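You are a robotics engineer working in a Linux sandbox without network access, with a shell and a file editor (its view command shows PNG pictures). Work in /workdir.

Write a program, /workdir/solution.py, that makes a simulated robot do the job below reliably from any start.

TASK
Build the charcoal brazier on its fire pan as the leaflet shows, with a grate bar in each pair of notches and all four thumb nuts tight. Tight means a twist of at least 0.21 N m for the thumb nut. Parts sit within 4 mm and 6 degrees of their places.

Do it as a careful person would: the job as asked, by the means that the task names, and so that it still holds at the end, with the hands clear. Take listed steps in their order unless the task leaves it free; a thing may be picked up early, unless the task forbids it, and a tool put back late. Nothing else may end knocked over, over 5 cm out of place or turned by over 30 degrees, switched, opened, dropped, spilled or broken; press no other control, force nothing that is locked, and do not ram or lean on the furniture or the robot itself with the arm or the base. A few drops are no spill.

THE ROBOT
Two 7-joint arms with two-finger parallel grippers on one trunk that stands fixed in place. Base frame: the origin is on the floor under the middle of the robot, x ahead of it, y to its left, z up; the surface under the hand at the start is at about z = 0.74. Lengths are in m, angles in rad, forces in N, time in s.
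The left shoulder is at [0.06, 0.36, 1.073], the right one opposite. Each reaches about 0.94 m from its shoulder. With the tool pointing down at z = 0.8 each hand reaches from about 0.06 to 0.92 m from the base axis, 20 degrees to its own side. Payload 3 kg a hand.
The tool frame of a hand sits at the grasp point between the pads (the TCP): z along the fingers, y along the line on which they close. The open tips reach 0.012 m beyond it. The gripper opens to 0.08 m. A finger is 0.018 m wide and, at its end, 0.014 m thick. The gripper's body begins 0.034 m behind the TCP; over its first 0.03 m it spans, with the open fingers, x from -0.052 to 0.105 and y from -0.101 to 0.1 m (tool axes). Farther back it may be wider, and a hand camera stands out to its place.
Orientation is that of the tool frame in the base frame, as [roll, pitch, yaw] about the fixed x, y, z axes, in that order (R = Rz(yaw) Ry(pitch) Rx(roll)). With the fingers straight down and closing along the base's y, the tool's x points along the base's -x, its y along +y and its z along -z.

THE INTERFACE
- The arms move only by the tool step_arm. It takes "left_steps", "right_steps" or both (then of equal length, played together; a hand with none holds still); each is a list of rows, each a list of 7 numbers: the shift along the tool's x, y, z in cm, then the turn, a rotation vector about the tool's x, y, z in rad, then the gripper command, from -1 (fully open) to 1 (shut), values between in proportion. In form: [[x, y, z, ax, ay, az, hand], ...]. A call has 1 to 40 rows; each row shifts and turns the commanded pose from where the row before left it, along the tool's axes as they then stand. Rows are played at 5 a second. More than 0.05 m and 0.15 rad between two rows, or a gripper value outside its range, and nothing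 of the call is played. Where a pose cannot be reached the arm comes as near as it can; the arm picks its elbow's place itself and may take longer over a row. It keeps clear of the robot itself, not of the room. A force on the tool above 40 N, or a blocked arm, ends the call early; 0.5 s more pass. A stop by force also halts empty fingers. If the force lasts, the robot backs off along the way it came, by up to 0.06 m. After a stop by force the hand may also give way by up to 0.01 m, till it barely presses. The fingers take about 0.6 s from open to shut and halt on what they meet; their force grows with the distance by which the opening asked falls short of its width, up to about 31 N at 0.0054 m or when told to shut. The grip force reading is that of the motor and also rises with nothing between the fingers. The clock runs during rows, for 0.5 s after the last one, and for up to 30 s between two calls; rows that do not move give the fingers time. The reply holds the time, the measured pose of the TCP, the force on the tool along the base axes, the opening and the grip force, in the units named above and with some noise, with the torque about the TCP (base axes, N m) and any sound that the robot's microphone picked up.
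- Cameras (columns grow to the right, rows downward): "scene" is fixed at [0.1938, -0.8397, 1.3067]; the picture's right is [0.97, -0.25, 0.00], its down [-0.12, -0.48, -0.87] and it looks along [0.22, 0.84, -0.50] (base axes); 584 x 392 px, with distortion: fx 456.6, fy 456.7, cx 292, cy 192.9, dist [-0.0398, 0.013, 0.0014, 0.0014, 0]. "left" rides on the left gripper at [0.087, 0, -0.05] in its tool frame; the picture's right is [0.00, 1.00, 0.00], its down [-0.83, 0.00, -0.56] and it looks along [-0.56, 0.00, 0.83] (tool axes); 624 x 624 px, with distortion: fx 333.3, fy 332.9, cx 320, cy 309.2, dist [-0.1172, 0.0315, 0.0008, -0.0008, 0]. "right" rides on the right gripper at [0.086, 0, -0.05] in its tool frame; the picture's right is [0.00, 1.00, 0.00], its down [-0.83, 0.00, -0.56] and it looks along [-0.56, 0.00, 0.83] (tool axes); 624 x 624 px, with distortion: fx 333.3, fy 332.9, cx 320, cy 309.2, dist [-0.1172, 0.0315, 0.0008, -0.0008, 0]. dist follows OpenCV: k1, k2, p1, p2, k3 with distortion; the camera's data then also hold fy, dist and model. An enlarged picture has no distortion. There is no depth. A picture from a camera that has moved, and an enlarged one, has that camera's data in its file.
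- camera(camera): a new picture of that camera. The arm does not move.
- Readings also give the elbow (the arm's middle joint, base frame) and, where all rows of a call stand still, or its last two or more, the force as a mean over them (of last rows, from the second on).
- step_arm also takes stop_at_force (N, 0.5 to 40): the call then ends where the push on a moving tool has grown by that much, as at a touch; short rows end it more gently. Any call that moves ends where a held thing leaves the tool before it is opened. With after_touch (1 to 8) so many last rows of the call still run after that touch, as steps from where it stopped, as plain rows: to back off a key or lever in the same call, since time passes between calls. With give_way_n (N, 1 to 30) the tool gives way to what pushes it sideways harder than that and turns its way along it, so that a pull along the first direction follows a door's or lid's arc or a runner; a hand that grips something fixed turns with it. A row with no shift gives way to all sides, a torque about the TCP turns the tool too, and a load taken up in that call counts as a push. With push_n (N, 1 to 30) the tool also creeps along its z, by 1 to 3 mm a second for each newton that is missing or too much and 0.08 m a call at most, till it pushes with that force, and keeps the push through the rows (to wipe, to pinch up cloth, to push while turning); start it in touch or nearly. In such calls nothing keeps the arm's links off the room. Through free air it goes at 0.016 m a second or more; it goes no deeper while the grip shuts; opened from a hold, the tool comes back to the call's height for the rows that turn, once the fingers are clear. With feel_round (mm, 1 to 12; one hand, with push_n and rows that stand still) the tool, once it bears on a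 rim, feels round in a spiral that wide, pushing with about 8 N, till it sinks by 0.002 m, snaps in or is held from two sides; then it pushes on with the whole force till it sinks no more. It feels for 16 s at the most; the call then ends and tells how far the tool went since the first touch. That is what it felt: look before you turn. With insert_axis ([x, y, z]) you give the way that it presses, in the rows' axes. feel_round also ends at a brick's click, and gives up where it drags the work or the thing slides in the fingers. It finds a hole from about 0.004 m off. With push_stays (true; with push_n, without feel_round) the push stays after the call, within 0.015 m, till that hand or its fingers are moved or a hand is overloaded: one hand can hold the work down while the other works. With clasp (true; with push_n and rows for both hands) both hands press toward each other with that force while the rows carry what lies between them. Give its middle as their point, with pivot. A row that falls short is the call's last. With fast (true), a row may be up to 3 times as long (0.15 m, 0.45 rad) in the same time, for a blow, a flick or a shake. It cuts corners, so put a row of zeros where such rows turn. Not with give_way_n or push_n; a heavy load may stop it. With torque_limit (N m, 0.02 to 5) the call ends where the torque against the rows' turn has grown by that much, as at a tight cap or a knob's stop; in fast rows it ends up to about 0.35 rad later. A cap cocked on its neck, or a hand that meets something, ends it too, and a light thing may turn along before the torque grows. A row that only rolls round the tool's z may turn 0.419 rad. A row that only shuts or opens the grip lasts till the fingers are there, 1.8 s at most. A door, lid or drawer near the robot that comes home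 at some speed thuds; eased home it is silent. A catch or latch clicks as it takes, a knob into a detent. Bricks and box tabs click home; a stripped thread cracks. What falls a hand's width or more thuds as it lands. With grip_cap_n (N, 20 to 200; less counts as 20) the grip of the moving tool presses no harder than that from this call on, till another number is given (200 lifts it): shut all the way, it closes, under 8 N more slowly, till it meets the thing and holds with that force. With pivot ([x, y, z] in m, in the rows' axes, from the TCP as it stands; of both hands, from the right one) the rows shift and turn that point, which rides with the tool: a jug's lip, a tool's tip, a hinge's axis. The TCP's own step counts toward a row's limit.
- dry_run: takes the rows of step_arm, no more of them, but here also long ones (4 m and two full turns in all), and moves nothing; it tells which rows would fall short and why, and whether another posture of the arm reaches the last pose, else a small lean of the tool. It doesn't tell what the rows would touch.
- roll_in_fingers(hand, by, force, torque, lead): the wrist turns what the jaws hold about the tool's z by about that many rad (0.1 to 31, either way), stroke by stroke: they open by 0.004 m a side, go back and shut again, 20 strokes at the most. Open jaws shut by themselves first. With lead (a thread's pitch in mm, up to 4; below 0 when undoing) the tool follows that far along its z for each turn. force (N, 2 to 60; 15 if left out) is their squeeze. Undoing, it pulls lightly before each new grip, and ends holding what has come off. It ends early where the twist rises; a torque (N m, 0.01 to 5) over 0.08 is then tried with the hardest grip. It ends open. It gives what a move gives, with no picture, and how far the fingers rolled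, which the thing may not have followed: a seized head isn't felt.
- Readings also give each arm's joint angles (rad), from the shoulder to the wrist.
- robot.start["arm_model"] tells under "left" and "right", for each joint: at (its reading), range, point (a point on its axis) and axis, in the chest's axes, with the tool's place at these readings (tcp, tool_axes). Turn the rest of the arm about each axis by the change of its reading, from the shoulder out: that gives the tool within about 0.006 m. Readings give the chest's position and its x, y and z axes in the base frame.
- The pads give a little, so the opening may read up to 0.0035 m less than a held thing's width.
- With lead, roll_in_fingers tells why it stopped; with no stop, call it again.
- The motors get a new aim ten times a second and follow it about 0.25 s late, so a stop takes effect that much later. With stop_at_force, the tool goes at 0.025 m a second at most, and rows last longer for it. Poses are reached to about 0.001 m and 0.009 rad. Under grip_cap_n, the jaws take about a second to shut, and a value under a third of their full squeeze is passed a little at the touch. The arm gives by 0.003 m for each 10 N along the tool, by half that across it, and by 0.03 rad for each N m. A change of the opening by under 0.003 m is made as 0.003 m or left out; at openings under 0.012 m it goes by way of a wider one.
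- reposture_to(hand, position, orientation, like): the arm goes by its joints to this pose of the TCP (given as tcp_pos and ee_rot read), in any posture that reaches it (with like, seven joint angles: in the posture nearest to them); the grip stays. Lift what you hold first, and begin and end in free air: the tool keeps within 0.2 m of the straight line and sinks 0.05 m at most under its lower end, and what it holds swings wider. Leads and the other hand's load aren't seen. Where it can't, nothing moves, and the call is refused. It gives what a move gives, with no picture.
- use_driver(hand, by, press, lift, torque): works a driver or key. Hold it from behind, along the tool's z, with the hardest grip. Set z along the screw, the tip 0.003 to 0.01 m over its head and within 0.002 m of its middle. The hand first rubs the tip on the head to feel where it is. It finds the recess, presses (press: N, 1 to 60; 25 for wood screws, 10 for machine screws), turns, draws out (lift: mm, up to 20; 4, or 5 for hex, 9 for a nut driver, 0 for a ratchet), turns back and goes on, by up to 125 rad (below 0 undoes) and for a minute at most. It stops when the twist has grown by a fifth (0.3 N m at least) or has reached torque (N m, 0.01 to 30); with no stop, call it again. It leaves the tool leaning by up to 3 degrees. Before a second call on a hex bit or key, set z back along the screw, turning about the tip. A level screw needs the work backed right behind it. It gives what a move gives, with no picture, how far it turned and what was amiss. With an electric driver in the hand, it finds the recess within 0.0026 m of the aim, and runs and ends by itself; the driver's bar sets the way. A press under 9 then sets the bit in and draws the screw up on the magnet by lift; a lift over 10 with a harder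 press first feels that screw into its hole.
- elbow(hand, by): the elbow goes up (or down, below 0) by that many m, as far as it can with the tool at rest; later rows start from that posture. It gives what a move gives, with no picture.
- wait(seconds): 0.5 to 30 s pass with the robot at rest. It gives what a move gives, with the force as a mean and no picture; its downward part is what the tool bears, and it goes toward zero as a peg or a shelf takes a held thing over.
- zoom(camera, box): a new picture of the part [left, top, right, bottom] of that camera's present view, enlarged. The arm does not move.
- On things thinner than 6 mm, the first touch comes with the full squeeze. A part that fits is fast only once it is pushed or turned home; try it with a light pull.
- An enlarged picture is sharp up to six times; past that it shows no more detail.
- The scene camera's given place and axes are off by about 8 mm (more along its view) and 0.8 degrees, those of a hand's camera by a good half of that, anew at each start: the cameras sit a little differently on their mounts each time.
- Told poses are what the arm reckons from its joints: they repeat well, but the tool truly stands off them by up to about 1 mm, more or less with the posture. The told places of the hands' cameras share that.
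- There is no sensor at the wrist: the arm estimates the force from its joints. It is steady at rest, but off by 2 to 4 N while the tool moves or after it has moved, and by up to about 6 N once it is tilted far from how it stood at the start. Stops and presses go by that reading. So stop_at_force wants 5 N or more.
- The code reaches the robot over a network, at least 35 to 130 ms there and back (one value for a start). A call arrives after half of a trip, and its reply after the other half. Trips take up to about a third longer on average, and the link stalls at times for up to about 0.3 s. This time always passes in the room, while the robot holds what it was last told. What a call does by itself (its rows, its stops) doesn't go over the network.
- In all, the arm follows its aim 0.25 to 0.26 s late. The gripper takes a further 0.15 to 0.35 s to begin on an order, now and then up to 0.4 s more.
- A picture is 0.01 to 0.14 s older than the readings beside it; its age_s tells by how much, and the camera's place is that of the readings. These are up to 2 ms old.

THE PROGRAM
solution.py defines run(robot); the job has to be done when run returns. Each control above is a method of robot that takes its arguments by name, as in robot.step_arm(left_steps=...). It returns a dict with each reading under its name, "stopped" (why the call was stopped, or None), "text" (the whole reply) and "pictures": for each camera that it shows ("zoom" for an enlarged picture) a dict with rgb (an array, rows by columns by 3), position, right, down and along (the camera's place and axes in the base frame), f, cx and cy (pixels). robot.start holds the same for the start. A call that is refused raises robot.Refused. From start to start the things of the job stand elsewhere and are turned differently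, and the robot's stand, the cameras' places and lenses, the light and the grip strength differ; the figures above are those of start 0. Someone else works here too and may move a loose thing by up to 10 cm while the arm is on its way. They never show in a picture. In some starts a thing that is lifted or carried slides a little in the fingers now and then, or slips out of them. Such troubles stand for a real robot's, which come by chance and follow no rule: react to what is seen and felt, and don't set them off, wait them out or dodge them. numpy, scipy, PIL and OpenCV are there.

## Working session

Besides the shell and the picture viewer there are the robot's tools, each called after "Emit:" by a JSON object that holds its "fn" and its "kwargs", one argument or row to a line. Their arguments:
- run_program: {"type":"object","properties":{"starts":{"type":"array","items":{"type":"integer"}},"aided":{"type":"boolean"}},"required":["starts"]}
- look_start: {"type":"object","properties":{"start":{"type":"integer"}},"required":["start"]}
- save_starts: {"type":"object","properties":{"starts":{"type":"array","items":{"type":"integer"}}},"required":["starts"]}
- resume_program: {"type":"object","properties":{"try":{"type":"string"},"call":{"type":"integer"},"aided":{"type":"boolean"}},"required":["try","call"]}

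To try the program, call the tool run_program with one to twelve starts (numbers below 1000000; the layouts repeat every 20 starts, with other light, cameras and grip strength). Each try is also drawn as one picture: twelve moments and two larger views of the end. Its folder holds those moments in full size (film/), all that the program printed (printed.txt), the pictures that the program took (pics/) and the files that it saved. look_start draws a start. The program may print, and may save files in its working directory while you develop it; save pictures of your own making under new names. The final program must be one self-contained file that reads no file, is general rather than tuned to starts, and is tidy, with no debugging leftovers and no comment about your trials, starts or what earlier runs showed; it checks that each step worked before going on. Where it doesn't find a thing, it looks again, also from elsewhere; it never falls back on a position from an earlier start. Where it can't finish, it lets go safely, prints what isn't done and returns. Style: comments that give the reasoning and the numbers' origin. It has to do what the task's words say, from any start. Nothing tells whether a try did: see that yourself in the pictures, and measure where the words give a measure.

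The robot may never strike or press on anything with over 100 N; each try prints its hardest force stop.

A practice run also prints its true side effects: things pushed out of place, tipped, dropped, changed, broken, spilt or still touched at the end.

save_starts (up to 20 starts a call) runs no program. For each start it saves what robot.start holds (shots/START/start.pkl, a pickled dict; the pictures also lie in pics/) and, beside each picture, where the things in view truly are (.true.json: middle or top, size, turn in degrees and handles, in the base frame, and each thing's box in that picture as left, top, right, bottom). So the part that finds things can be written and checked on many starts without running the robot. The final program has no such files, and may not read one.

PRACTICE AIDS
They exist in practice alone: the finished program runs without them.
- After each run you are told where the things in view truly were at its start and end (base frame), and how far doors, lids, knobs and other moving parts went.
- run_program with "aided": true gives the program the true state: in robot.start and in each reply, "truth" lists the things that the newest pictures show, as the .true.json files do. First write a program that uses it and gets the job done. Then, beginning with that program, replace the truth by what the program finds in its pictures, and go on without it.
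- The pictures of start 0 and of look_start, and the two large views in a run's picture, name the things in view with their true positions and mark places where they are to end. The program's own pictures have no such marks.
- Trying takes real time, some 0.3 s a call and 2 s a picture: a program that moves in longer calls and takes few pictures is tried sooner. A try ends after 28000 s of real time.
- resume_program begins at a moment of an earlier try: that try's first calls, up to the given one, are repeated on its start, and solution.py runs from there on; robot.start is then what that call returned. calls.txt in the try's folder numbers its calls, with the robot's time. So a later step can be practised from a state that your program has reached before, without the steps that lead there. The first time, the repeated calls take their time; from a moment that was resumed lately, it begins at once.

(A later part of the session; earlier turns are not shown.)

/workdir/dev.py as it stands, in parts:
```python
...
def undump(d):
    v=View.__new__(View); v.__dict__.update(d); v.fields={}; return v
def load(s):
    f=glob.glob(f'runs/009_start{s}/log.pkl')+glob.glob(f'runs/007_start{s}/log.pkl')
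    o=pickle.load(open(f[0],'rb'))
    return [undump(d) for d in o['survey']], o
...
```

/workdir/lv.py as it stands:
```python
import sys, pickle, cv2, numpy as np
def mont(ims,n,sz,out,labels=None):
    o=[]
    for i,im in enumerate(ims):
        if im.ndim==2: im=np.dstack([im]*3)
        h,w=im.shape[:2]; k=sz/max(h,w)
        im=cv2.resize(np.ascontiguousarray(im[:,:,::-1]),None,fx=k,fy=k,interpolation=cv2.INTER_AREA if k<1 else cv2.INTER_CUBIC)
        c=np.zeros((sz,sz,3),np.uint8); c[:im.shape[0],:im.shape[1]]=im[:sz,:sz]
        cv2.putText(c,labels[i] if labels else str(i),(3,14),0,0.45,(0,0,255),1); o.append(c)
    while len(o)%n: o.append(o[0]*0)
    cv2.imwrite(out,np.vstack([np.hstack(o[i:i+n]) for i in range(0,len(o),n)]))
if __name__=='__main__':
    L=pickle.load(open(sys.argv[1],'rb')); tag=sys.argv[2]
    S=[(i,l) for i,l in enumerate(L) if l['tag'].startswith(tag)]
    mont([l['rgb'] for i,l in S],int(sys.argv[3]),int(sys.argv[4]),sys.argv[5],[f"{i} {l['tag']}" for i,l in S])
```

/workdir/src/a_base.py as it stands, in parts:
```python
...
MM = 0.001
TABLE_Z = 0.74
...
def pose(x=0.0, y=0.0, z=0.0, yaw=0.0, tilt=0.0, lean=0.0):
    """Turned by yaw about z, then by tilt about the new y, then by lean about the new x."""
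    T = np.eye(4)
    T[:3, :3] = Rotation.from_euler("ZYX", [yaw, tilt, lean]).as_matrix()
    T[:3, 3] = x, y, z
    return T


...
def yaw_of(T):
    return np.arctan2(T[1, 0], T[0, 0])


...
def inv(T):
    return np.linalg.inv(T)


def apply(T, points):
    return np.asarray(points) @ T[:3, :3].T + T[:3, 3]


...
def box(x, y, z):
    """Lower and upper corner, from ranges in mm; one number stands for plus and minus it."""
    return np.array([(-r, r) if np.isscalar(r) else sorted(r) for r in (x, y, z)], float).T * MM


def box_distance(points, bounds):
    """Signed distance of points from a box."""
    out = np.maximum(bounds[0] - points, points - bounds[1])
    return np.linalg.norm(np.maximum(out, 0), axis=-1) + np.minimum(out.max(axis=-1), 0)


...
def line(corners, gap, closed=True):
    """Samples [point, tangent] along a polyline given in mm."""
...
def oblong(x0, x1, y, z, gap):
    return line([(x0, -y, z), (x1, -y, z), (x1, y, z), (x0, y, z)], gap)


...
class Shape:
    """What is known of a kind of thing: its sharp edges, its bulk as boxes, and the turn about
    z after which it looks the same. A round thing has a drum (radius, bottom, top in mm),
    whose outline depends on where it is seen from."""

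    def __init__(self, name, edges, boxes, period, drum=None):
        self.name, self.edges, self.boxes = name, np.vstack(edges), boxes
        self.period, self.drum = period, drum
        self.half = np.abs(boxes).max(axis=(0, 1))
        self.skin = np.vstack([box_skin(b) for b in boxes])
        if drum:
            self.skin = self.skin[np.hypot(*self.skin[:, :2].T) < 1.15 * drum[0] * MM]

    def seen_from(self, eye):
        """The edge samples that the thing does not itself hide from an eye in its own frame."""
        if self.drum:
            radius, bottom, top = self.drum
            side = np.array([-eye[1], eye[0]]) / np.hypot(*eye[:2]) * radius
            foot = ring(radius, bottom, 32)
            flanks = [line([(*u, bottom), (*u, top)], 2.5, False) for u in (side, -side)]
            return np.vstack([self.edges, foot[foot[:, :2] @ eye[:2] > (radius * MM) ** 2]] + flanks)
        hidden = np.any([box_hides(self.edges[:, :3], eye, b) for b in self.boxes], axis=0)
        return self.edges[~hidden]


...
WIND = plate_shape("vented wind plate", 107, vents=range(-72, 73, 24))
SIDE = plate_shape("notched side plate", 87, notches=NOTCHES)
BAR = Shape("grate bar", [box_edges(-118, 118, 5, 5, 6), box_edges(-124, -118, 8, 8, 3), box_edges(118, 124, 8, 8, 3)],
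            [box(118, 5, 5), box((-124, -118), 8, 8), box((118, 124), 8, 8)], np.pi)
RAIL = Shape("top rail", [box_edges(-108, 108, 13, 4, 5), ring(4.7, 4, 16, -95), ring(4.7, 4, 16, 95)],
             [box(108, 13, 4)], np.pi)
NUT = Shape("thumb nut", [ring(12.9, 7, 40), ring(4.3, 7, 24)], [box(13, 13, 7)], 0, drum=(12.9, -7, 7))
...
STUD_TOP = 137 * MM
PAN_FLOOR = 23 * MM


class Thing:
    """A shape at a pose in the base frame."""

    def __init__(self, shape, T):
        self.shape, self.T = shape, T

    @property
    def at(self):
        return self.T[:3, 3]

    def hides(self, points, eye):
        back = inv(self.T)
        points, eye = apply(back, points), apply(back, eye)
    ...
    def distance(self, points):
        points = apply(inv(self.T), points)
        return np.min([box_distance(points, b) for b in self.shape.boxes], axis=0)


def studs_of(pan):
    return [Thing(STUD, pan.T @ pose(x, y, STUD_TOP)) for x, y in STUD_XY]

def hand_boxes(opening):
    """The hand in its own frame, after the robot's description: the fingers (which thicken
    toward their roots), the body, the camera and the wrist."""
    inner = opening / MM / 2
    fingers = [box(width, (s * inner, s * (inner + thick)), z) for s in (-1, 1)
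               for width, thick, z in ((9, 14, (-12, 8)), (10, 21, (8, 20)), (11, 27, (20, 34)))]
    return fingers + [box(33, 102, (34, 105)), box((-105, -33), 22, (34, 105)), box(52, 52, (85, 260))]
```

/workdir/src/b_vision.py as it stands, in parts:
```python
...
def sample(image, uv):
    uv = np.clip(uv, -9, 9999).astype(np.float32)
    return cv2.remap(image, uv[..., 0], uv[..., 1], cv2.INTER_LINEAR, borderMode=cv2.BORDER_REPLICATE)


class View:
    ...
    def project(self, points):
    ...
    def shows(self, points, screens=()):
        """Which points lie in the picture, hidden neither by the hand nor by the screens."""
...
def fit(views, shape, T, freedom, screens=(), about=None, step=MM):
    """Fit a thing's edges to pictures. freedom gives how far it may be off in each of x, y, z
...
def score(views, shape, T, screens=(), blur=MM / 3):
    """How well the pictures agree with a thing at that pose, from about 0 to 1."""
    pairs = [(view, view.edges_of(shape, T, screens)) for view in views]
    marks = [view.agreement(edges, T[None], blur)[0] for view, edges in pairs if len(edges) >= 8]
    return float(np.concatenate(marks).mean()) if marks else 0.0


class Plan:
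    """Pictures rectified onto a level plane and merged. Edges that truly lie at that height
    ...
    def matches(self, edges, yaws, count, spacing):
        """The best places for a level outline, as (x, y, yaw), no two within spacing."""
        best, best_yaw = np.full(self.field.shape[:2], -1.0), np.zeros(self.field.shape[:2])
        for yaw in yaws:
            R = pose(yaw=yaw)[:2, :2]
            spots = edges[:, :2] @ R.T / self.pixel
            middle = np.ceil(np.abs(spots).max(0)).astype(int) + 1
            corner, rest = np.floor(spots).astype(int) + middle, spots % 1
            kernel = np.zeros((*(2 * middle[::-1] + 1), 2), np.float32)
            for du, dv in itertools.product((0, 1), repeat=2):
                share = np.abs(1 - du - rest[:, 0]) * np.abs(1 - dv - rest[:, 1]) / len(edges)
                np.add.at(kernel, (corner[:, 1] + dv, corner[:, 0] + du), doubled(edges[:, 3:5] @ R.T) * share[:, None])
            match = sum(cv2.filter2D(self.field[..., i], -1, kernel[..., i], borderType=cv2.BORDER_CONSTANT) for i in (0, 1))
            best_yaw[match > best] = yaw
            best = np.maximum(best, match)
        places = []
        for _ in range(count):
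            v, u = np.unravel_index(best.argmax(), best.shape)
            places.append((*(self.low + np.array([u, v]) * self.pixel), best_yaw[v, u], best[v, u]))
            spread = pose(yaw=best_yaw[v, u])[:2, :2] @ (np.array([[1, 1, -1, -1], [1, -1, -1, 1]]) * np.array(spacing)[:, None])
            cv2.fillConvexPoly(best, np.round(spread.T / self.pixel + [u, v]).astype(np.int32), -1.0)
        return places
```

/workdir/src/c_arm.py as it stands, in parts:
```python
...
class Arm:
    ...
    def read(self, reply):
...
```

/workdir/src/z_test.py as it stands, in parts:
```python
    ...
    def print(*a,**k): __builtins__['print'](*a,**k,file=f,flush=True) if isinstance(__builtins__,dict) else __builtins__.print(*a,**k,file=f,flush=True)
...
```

View /workdir/tmp/rack.png

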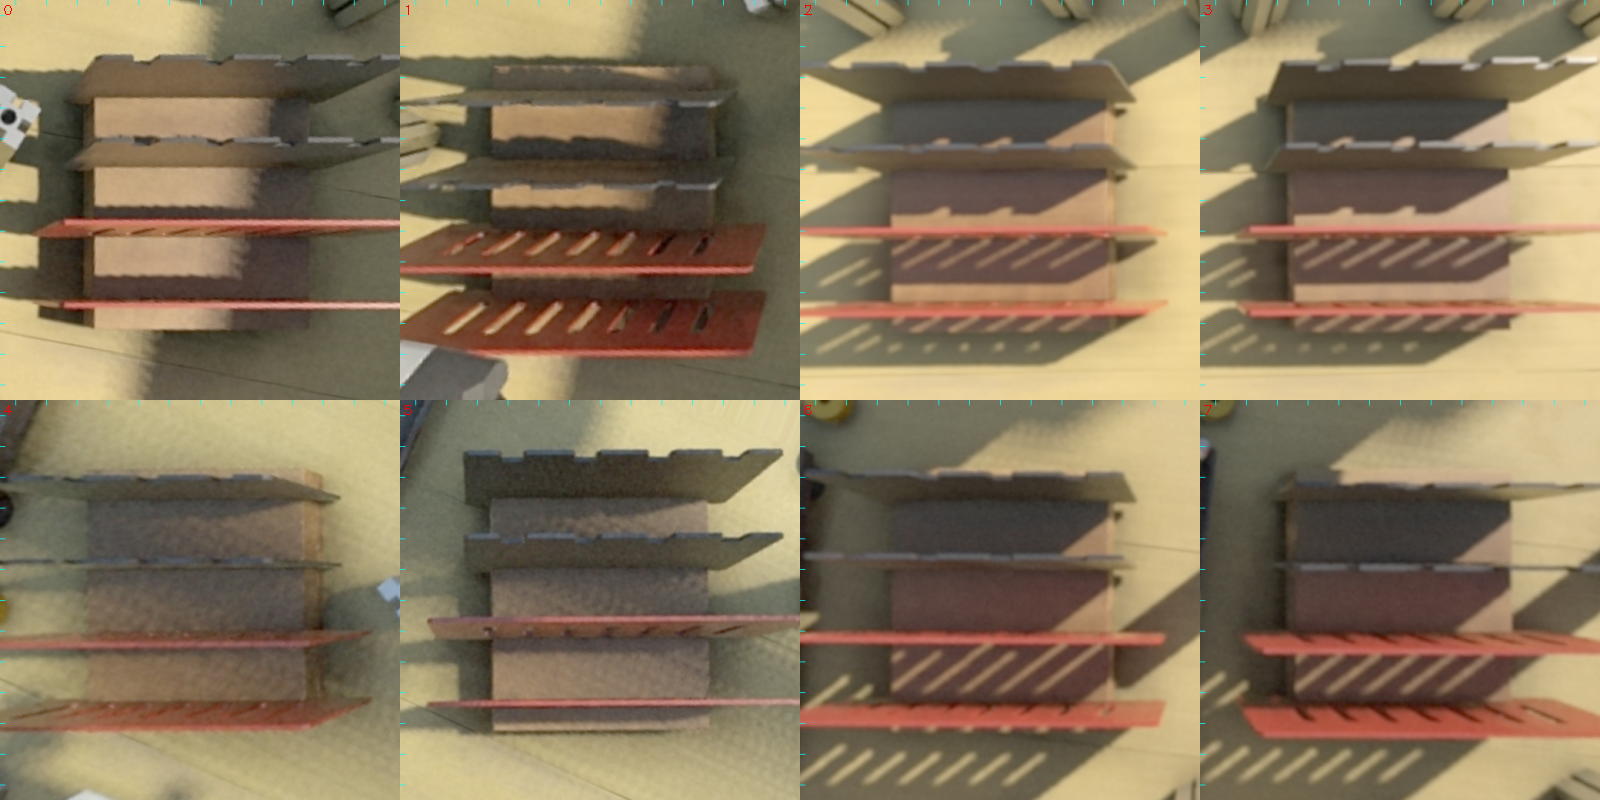

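```bash
cd /workdir && cat > t_col.py <<'E'
from dev import *
def tint(V,T,shape,z):
    x=np.linspace(-0.9,0.9,30)*shape.half[0]
    c=[]
    for v in V:
        p=apply(T,np.c_[x,0*x,0*x+z]); p=p[v.shows(p)]
        if len(p)>8:
            col=sample(v.rgb,v.project(p)[None])[0].astype(float)+5
            # table beside
            im=v.rgb[::6,::6].reshape(-1,3).astype(float)+5
            c.append(np.median(np.log(col[:,[0,2]]/col[:,[1]]),0))
    return np.median(c,0)
for s in (0,1,2,3,4,11):
    V,o=load(s); D=pickle.load(open(f'tmp/det{s}.pkl','rb'))
    print(s,' | '.join(f"{'T' if d<4 else 'f'} {q2:.2f} {tint(V,T,BAR,0.005)[0]:.2f},{tint(V,T,BAR,0.005)[1]:.2f}" for n,T,q,q2,d in D if n=='grate bar'))
    print('   rail',' | '.join(f"{'T' if d<4 else 'f'} {q2:.2f} {tint(V,T,RAIL,0.004)[0]:.2f},{tint(V,T,RAIL,0.004)[1]:.2f}" for n,T,q,q2,d in D if n=='top rail'))
E
python3 t_col.py
```

```text
0 T 0.64 -0.05,0.08 | T 0.69 0.07,-0.08 | T 0.67 0.07,-0.09 | f 0.51 0.13,-0.37 | T 0.62 -0.05,0.06 | f 0.50 0.11,-0.35 | f 0.44 0.12,-0.30 | f 0.47 0.06,-0.33
   rail T 0.82 -0.43,-0.22 | T 0.86 -0.45,-0.30 | f 0.55 0.05,-0.30 | f 0.47 -0.06,0.06 | f 0.55 -0.03,0.05 | f 0.45 0.09,-0.36
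1 T 0.68 -0.16,0.13 | T 0.70 0.02,-0.05 | T 0.70 0.00,-0.03 | T 0.65 -0.15,0.13 | f 0.48 -0.04,-0.24 | f 0.48 -0.03,-0.31 | f 0.35 -0.04,0.06 | f 0.45 -0.03,-0.25
   rail T 0.86 -0.50,-0.30 | T 0.84 -0.53,-0.33 | f 0.53 0.13,-0.50 | f 0.50 0.07,-0.38 | f 0.50 -0.14,0.10 | f 0.57 -0.17,0.13
2 T 0.68 -0.11,0.11 | T 0.69 -0.01,0.00 | T 0.69 0.03,-0.04 | T 0.64 -0.03,0.04 | f 0.31 0.09,-0.38 | f 0.30 0.13,-0.45 | f 0.41 0.12,-0.40 | f 0.31 0.12,-0.45
   rail T 0.87 -0.52,-0.32 | T 0.85 -0.50,-0.28 | f 0.34 0.10,-0.10 | f 0.37 0.05,-0.11 | f 0.31 0.01,-0.06 | f 0.35 0.06,-0.10
3 T 0.74 -0.04,0.06 | T 0.67 -0.02,0.03 | T 0.66 -0.01,0.03 | T 0.64 -0.01,0.01 | f 0.62 -0.01,-0.24 | f 0.59 0.03,-0.31 | f 0.52 0.00,-0.28 | f 0.50 -0.02,-0.28
   rail T 0.84 -0.49,-0.18 | T 0.83 -0.50,-0.17 | f 0.58 -0.04,0.06 | f 0.32 0.06,-0.12 | f 0.48 0.12,-0.42 | f 0.35 0.07,-0.12
4 T 0.75 0.01,-0.04 | T 0.67 0.01,-0.04 | T 0.76 0.01,-0.05 | T 0.75 0.02,-0.05 | f 0.64 0.03,-0.40 | f 0.57 0.00,-0.34 | f 0.48 0.00,-0.29 | f 0.46 0.09,-0.45
   rail T 0.90 -0.50,-0.17 | T 0.89 -0.52,-0.31 | f 0.48 0.14,-0.51 | f 0.61 0.01,-0.04 | f 0.66 0.00,-0.04 | f 0.53 0.02,-0.06
11 T 0.73 0.04,-0.09 | T 0.66 0.03,-0.08 | T 0.66 0.03,-0.08 | T 0.62 -0.10,0.05 | f 0.40 0.07,-0.22 | f 0.34 0.07,-0.26 | f 0.39 0.12,-0.26 | f 0.33 0.00,-0.09
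   rail T 0.85 -0.55,-0.36 | T 0.85 -0.49,-0.34 | f 0.57 0.14,-0.26 | f 0.48 0.10,-0.45 | f 0.48 0.09,-0.26 | f 0.41 0.14,-0.52
```

```bash
cd /workdir && python3 - <<'E'
s=open('src/a_base.py').read()
s=s.replace('''    whose outline depends on where it is seen from."""

    def __init__(self, name, edges, boxes, period, drum=None):
        self.name, self.edges, self.boxes = name, np.vstack(edges), boxes
        self.period, self.drum = period, drum
''','''    whose outline depends on where it is seen from. The tint (log of red and of blue over green)
    is given where edges alone could be taken for a shadow's."""

    def __init__(self, name, edges, boxes, period, drum=None, tint=None):
        self.name, self.edges, self.boxes = name, np.vstack(edges), boxes
        self.period, self.drum, self.tint = period, drum, tint
''')
s=s.replace("box((118, 124), 8, 8)], np.pi)","box((118, 124), 8, 8)], np.pi, tint=(0, 0))")
s=s.replace("[box(108, 13, 4)], np.pi)","[box(108, 13, 4)], np.pi, tint=(-0.5, -0.27))")
s=s.replace('''PAN_FLOOR = 23 * MM
''','''PAN_FLOOR = 23 * MM
# The rack's frame lies on the table too; its four slots are 45 mm apart and end 8 mm above it.
RACK = Shape("rack", [oblong(-70, 70, 85.5, 22, 6)], [box(70, 85.5, (0, 22))], 2 * np.pi)
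SLOTS = [(shape, pose(0, y * MM, 51 * MM)) for shape, y in ((SIDE, -67.5), (SIDE, -22.5), (WIND, 22.5), (WIND, 67.5))]
# The leaflet is an A3 card that stands on its long edge, 55 degrees steep.
LEAFLET = Shape("leaflet", [oblong(-148.5, 148.5, 210, 0, 12)], [box(148.5, 210, (-2, 0))], 2 * np.pi)
LEAFLET_STANCE = pose(tilt=np.radians(-55)) @ pose(0.1485)


def group(name, members):
    """One shape made of several, each given with its pose."""
    edges = [np.c_[apply(T, shape.edges[:, :3]), shape.edges[:, 3:] @ T[:3, :3].T] for shape, T in members]
    boxes = [np.sort(apply(T, bounds), axis=0) for shape, T in members for bounds in shape.boxes]
    return Shape(name, edges, boxes, 2 * np.pi)
''')
open('src/a_base.py','w').write(s)
E
cat > src/d_find.py <<'E'


# ---------------------------------------------------------------- finding things

BENCH = (0.15, -0.68), (0.92, 0.75)  # the part of the table that the arms can work on
SEEN = 0.5  # true parts score 0.6 to 0.9, chance matches up to 0.4


def tint_error(views, thing):
    """How far the colour along a thing's middle line is from its kind's."""
    points = apply(thing.T, np.linspace(-0.8, 0.8, 30)[:, None] * [thing.shape.half[0], 0, 0])
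    colours = [sample(view.rgb, view.project(points)[None])[0][view.shows(points)] for view in views]
    colours = np.log(np.vstack(colours) + 5.0)
    if len(colours) == 0:
        return 0.0
    return np.linalg.norm(np.median(colours[:, [0, 2]] - colours[:, [1]], axis=0) - thing.shape.tint)


def search(views, shape, stance, count, screens=(), region=BENCH):
    """The likeliest places, with their scores, of a thing that rests as stance says (its pose
    at x = y = yaw = 0). Its top outline proposes places, a fit of all its edges judges them."""
    edges = np.c_[apply(stance, shape.edges[:, :3]), shape.edges[:, 3:] @ stance[:3, :3].T]
    level = edges[np.abs(edges[:, 5]) < 0.1]
    top = np.median(level[level[:, 2] > level[:, 2].max() - 3.5 * MM, 2])
    outline = level[np.abs(level[:, 2] - top) < MM]
    half = np.abs(outline[:, :2]).max(axis=0)
    pixel = 1.5 * MM if half.max() < 0.06 else 2 * MM
    turn = 1.3 * pixel / half.max()
    period = shape.period if stance[2, 2] ** 2 > 0.9 else 2 * np.pi
    yaws = np.arange(0, period, turn) if period else [0]
    found = []
    for x, y, yaw in Plan(views, top, *region, pixel).matches(outline, yaws, 2 * count + 3, np.maximum(half / 2, 4 * MM)):
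        place = pose(x, y, 0, yaw)
        freedom = [max(2 * MM, half[0] / 15), 2 * MM, 0, 0, 0, turn if period else 0]
        T, mark = fit(views, shape, place @ stance, freedom, screens, about=place, step=1.5 * MM)
        thing = Thing(shape, T)
        if shape.tint is not None:
            # Sun and sky shift a tint by up to 0.15; a shadow on the yellow table is 0.3 off grey.
            mark -= max(0, tint_error(views, thing) - 0.15)
        found.append((mark, thing))
    kept = []
    for mark, thing in sorted(found, key=lambda pair: -pair[0]):
        if not any(thing.touches(other, 2 * MM) for _, other in kept):
            kept.append((mark, thing))
    return kept[:count]
E
python3 - <<'E'
s=open('/workdir/src/a_base.py').read()
s=s.replace('''        return np.min([box_distance(points, b) for b in self.shape.boxes], axis=0)
''','''        return np.min([box_distance(points, b) for b in self.shape.boxes], axis=0)

    def touches(self, other, margin):
        return self.distance(apply(other.T, other.shape.skin)).min() < margin
''')
open('/workdir/src/a_base.py','w').write(s)
s=open('/workdir/src/b_vision.py').read()
s=s.replace("best_yaw[v, u], best[v, u]))","best_yaw[v, u]))")
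open('/workdir/src/b_vision.py','w').write(s)
E
cat > t_det.py <<'E'
from dev import *
import time
for s in map(int,sys.argv[1:]):
    V,o=load(s); out=[]; t0=time.time(); row=[]
    pan=o['cal']['left'][2]
    def err(t,name):
        d=min(np.linalg.norm(t.at-x['centre']) for x in o['truth'] if x['name']==name)*1000
        return f"({d:.0f})" if d<12 else ""
    for shape,name,n in ((BAR,'grate bar',4),):
        row.append(' '.join(f"{m:.2f}{err(t,name)}" for m,t in search(V,shape,pose(z=TABLE_Z+shape.half[2]),n+1)))
    G=group('rack',[(RACK,np.eye(4))]+SLOTS)
    r=search(V,G,pose(z=TABLE_Z),2)
    row.append(' '.join(f"{m:.2f}" for m,t in r))
    P=[Thing(sh,r[0][1].T@T) for sh,T in SLOTS]
    row.append(' '.join(f"{score(V,p.shape,p.T,[q for q in P if q is not p]+[Thing(RACK,r[0][1].T)],0.5*MM):.2f}{err(p,p.shape.name)}" for p in P))
    foot=pose(pan[0,3]+0.25,pan[1,3],TABLE_Z)
    T,q=fit(V,LEAFLET,foot@LEAFLET_STANCE,[0.12,0.2,0,0,0,0.4],about=foot,step=3*MM)
    F=inv(pan)@T@inv(LEAFLET_STANCE)
    row.append(f"leaf {q:.2f} {F[0,3]:.3f} {F[1,3]:.3f} {yaw_of(F):.2f}")
    print(s,' | '.join(row),f'{time.time()-t0:.0f}s')
E
(python3 t_det.py 0 2 4 6 8 12 14 > tmp/a.txt & python3 t_det.py 1 3 5 7 9 11 13 > tmp/b.txt; wait); cat tmp/a.txt tmp/b.txt
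```

```text
0 0.69(2) 0.68(2) 0.64(2) 0.63(2) 0.24 | 0.60 0.27 | 0.48(1) 0.49(2) 0.74(1) 0.72(1) | leaf 0.65 0.227 0.104 0.05 12s
2 0.69(2) 0.69(2) 0.68(2) 0.64(2) 0.39 | 0.53 0.21 | 0.40(1) 0.34(1) 0.72(2) 0.70(2) | leaf 0.70 0.239 0.041 -0.07 11s
4 0.76(1) 0.75(1) 0.75(1) 0.67(2) 0.52 | 0.56 0.29 | 0.40(0) 0.42(1) 0.69(0) 0.75(1) | leaf 0.61 0.252 0.009 0.06 11s
6 0.67(1) 0.67(1) 0.65(0) 0.62(1) 0.47 | 0.57 0.14 | 0.35(1) 0.38(2) 0.75(2) 0.80(2) | leaf 0.53 0.241 -0.056 0.07 13s
8 0.72(1) 0.69(2) 0.68(2) 0.67(2) 0.22 | 0.59 0.20 | 0.40(0) 0.44(1) 0.76(0) 0.80(1) | leaf 0.72 0.257 -0.033 0.00 14s
12 0.79(1) 0.78(1) 0.77(1) 0.71(2) 0.35 | 0.57 0.23 | 0.39(0) 0.38(0) 0.76(0) 0.76(1) | leaf 0.55 0.257 -0.032 -0.04 13s
14 0.71(2) 0.70(1) 0.68(2) 0.67(2) 0.41 | 0.58 0.19 | 0.39(2) 0.42(2) 0.74(1) 0.81(2) | leaf 0.58 0.249 0.058 -0.11 13s
1 0.70(2) 0.70(2) 0.63(1) 0.62(2) 0.38 | 0.55 0.24 | 0.43(0) 0.37(0) 0.68(1) 0.73(0) | leaf 0.72 0.259 -0.016 0.01 12s
3 0.73(1) 0.67(1) 0.66(1) 0.64(1) 0.42 | 0.59 0.24 | 0.50(1) 0.46(1) 0.69(1) 0.72(1) | leaf 0.68 0.250 0.022 0.07 11s
5 0.71(1) 0.67(1) 0.62(1) 0.59(1) 0.31 | 0.56 0.21 | 0.40(1) 0.42(1) 0.71(1) 0.75(1) | leaf 0.68 0.238 0.016 0.07 11s
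7 0.73(1) 0.70(0) 0.66(0) 0.66(1) 0.36 | 0.56 0.19 | 0.39(1) 0.41(1) 0.67(1) 0.75(1) | leaf 0.66 0.241 -0.022 -0.01 13s
9 0.70(2) 0.70(1) 0.69(2) 0.68(1) 0.21 | 0.59 0.19 | 0.39(1) 0.45(1) 0.76(1) 0.79(1) | leaf 0.65 0.257 -0.001 -0.05 14s
11 0.74(1) 0.66(1) 0.66(1) 0.63(1) 0.30 | 0.57 0.18 | 0.38(1) 0.38(2) 0.75(2) 0.80(1) | leaf 0.53 0.244 0.012 -0.02 13s
13 0.73(1) 0.70(0) 0.70(1) 0.65(0) 0.51 | 0.60 0.29 | 0.38(1) 0.44(0) 0.74(0) 0.72(1) | leaf 0.65 0.245 -0.015 0.12 14s
```

```bash
cd /workdir && python3 - <<'E'
from dev import *
V=pickle.load(open('runs/008_start0/hand.pkl','rb'))
ims=[]
for d,H in V[:3]:
    v=undump(d); im=v.rgb.copy(); 
    im=cv2.resize(im,None,fx=3,fy=3,interpolation=cv2.INTER_CUBIC)
    for b in hand_boxes(0.08 if len(ims)<2 else 0):
        C=np.array(list(itertools.product(*b.T)))
        uv=(v.project(apply(H,C))+0.5)*3-0.5
        for i in range(8):
            for j in (1,2,4):
                if not i&j: cv2.line(im,tuple(map(int,uv[i])),tuple(map(int,uv[i|j])),(255,0,0),1,cv2.LINE_AA)
    ims.append(im[600:1350,600:1350][::-1,::-1])
mont(ims,3,520,'tmp/hand.png')
E
```

```text
(no output)
```

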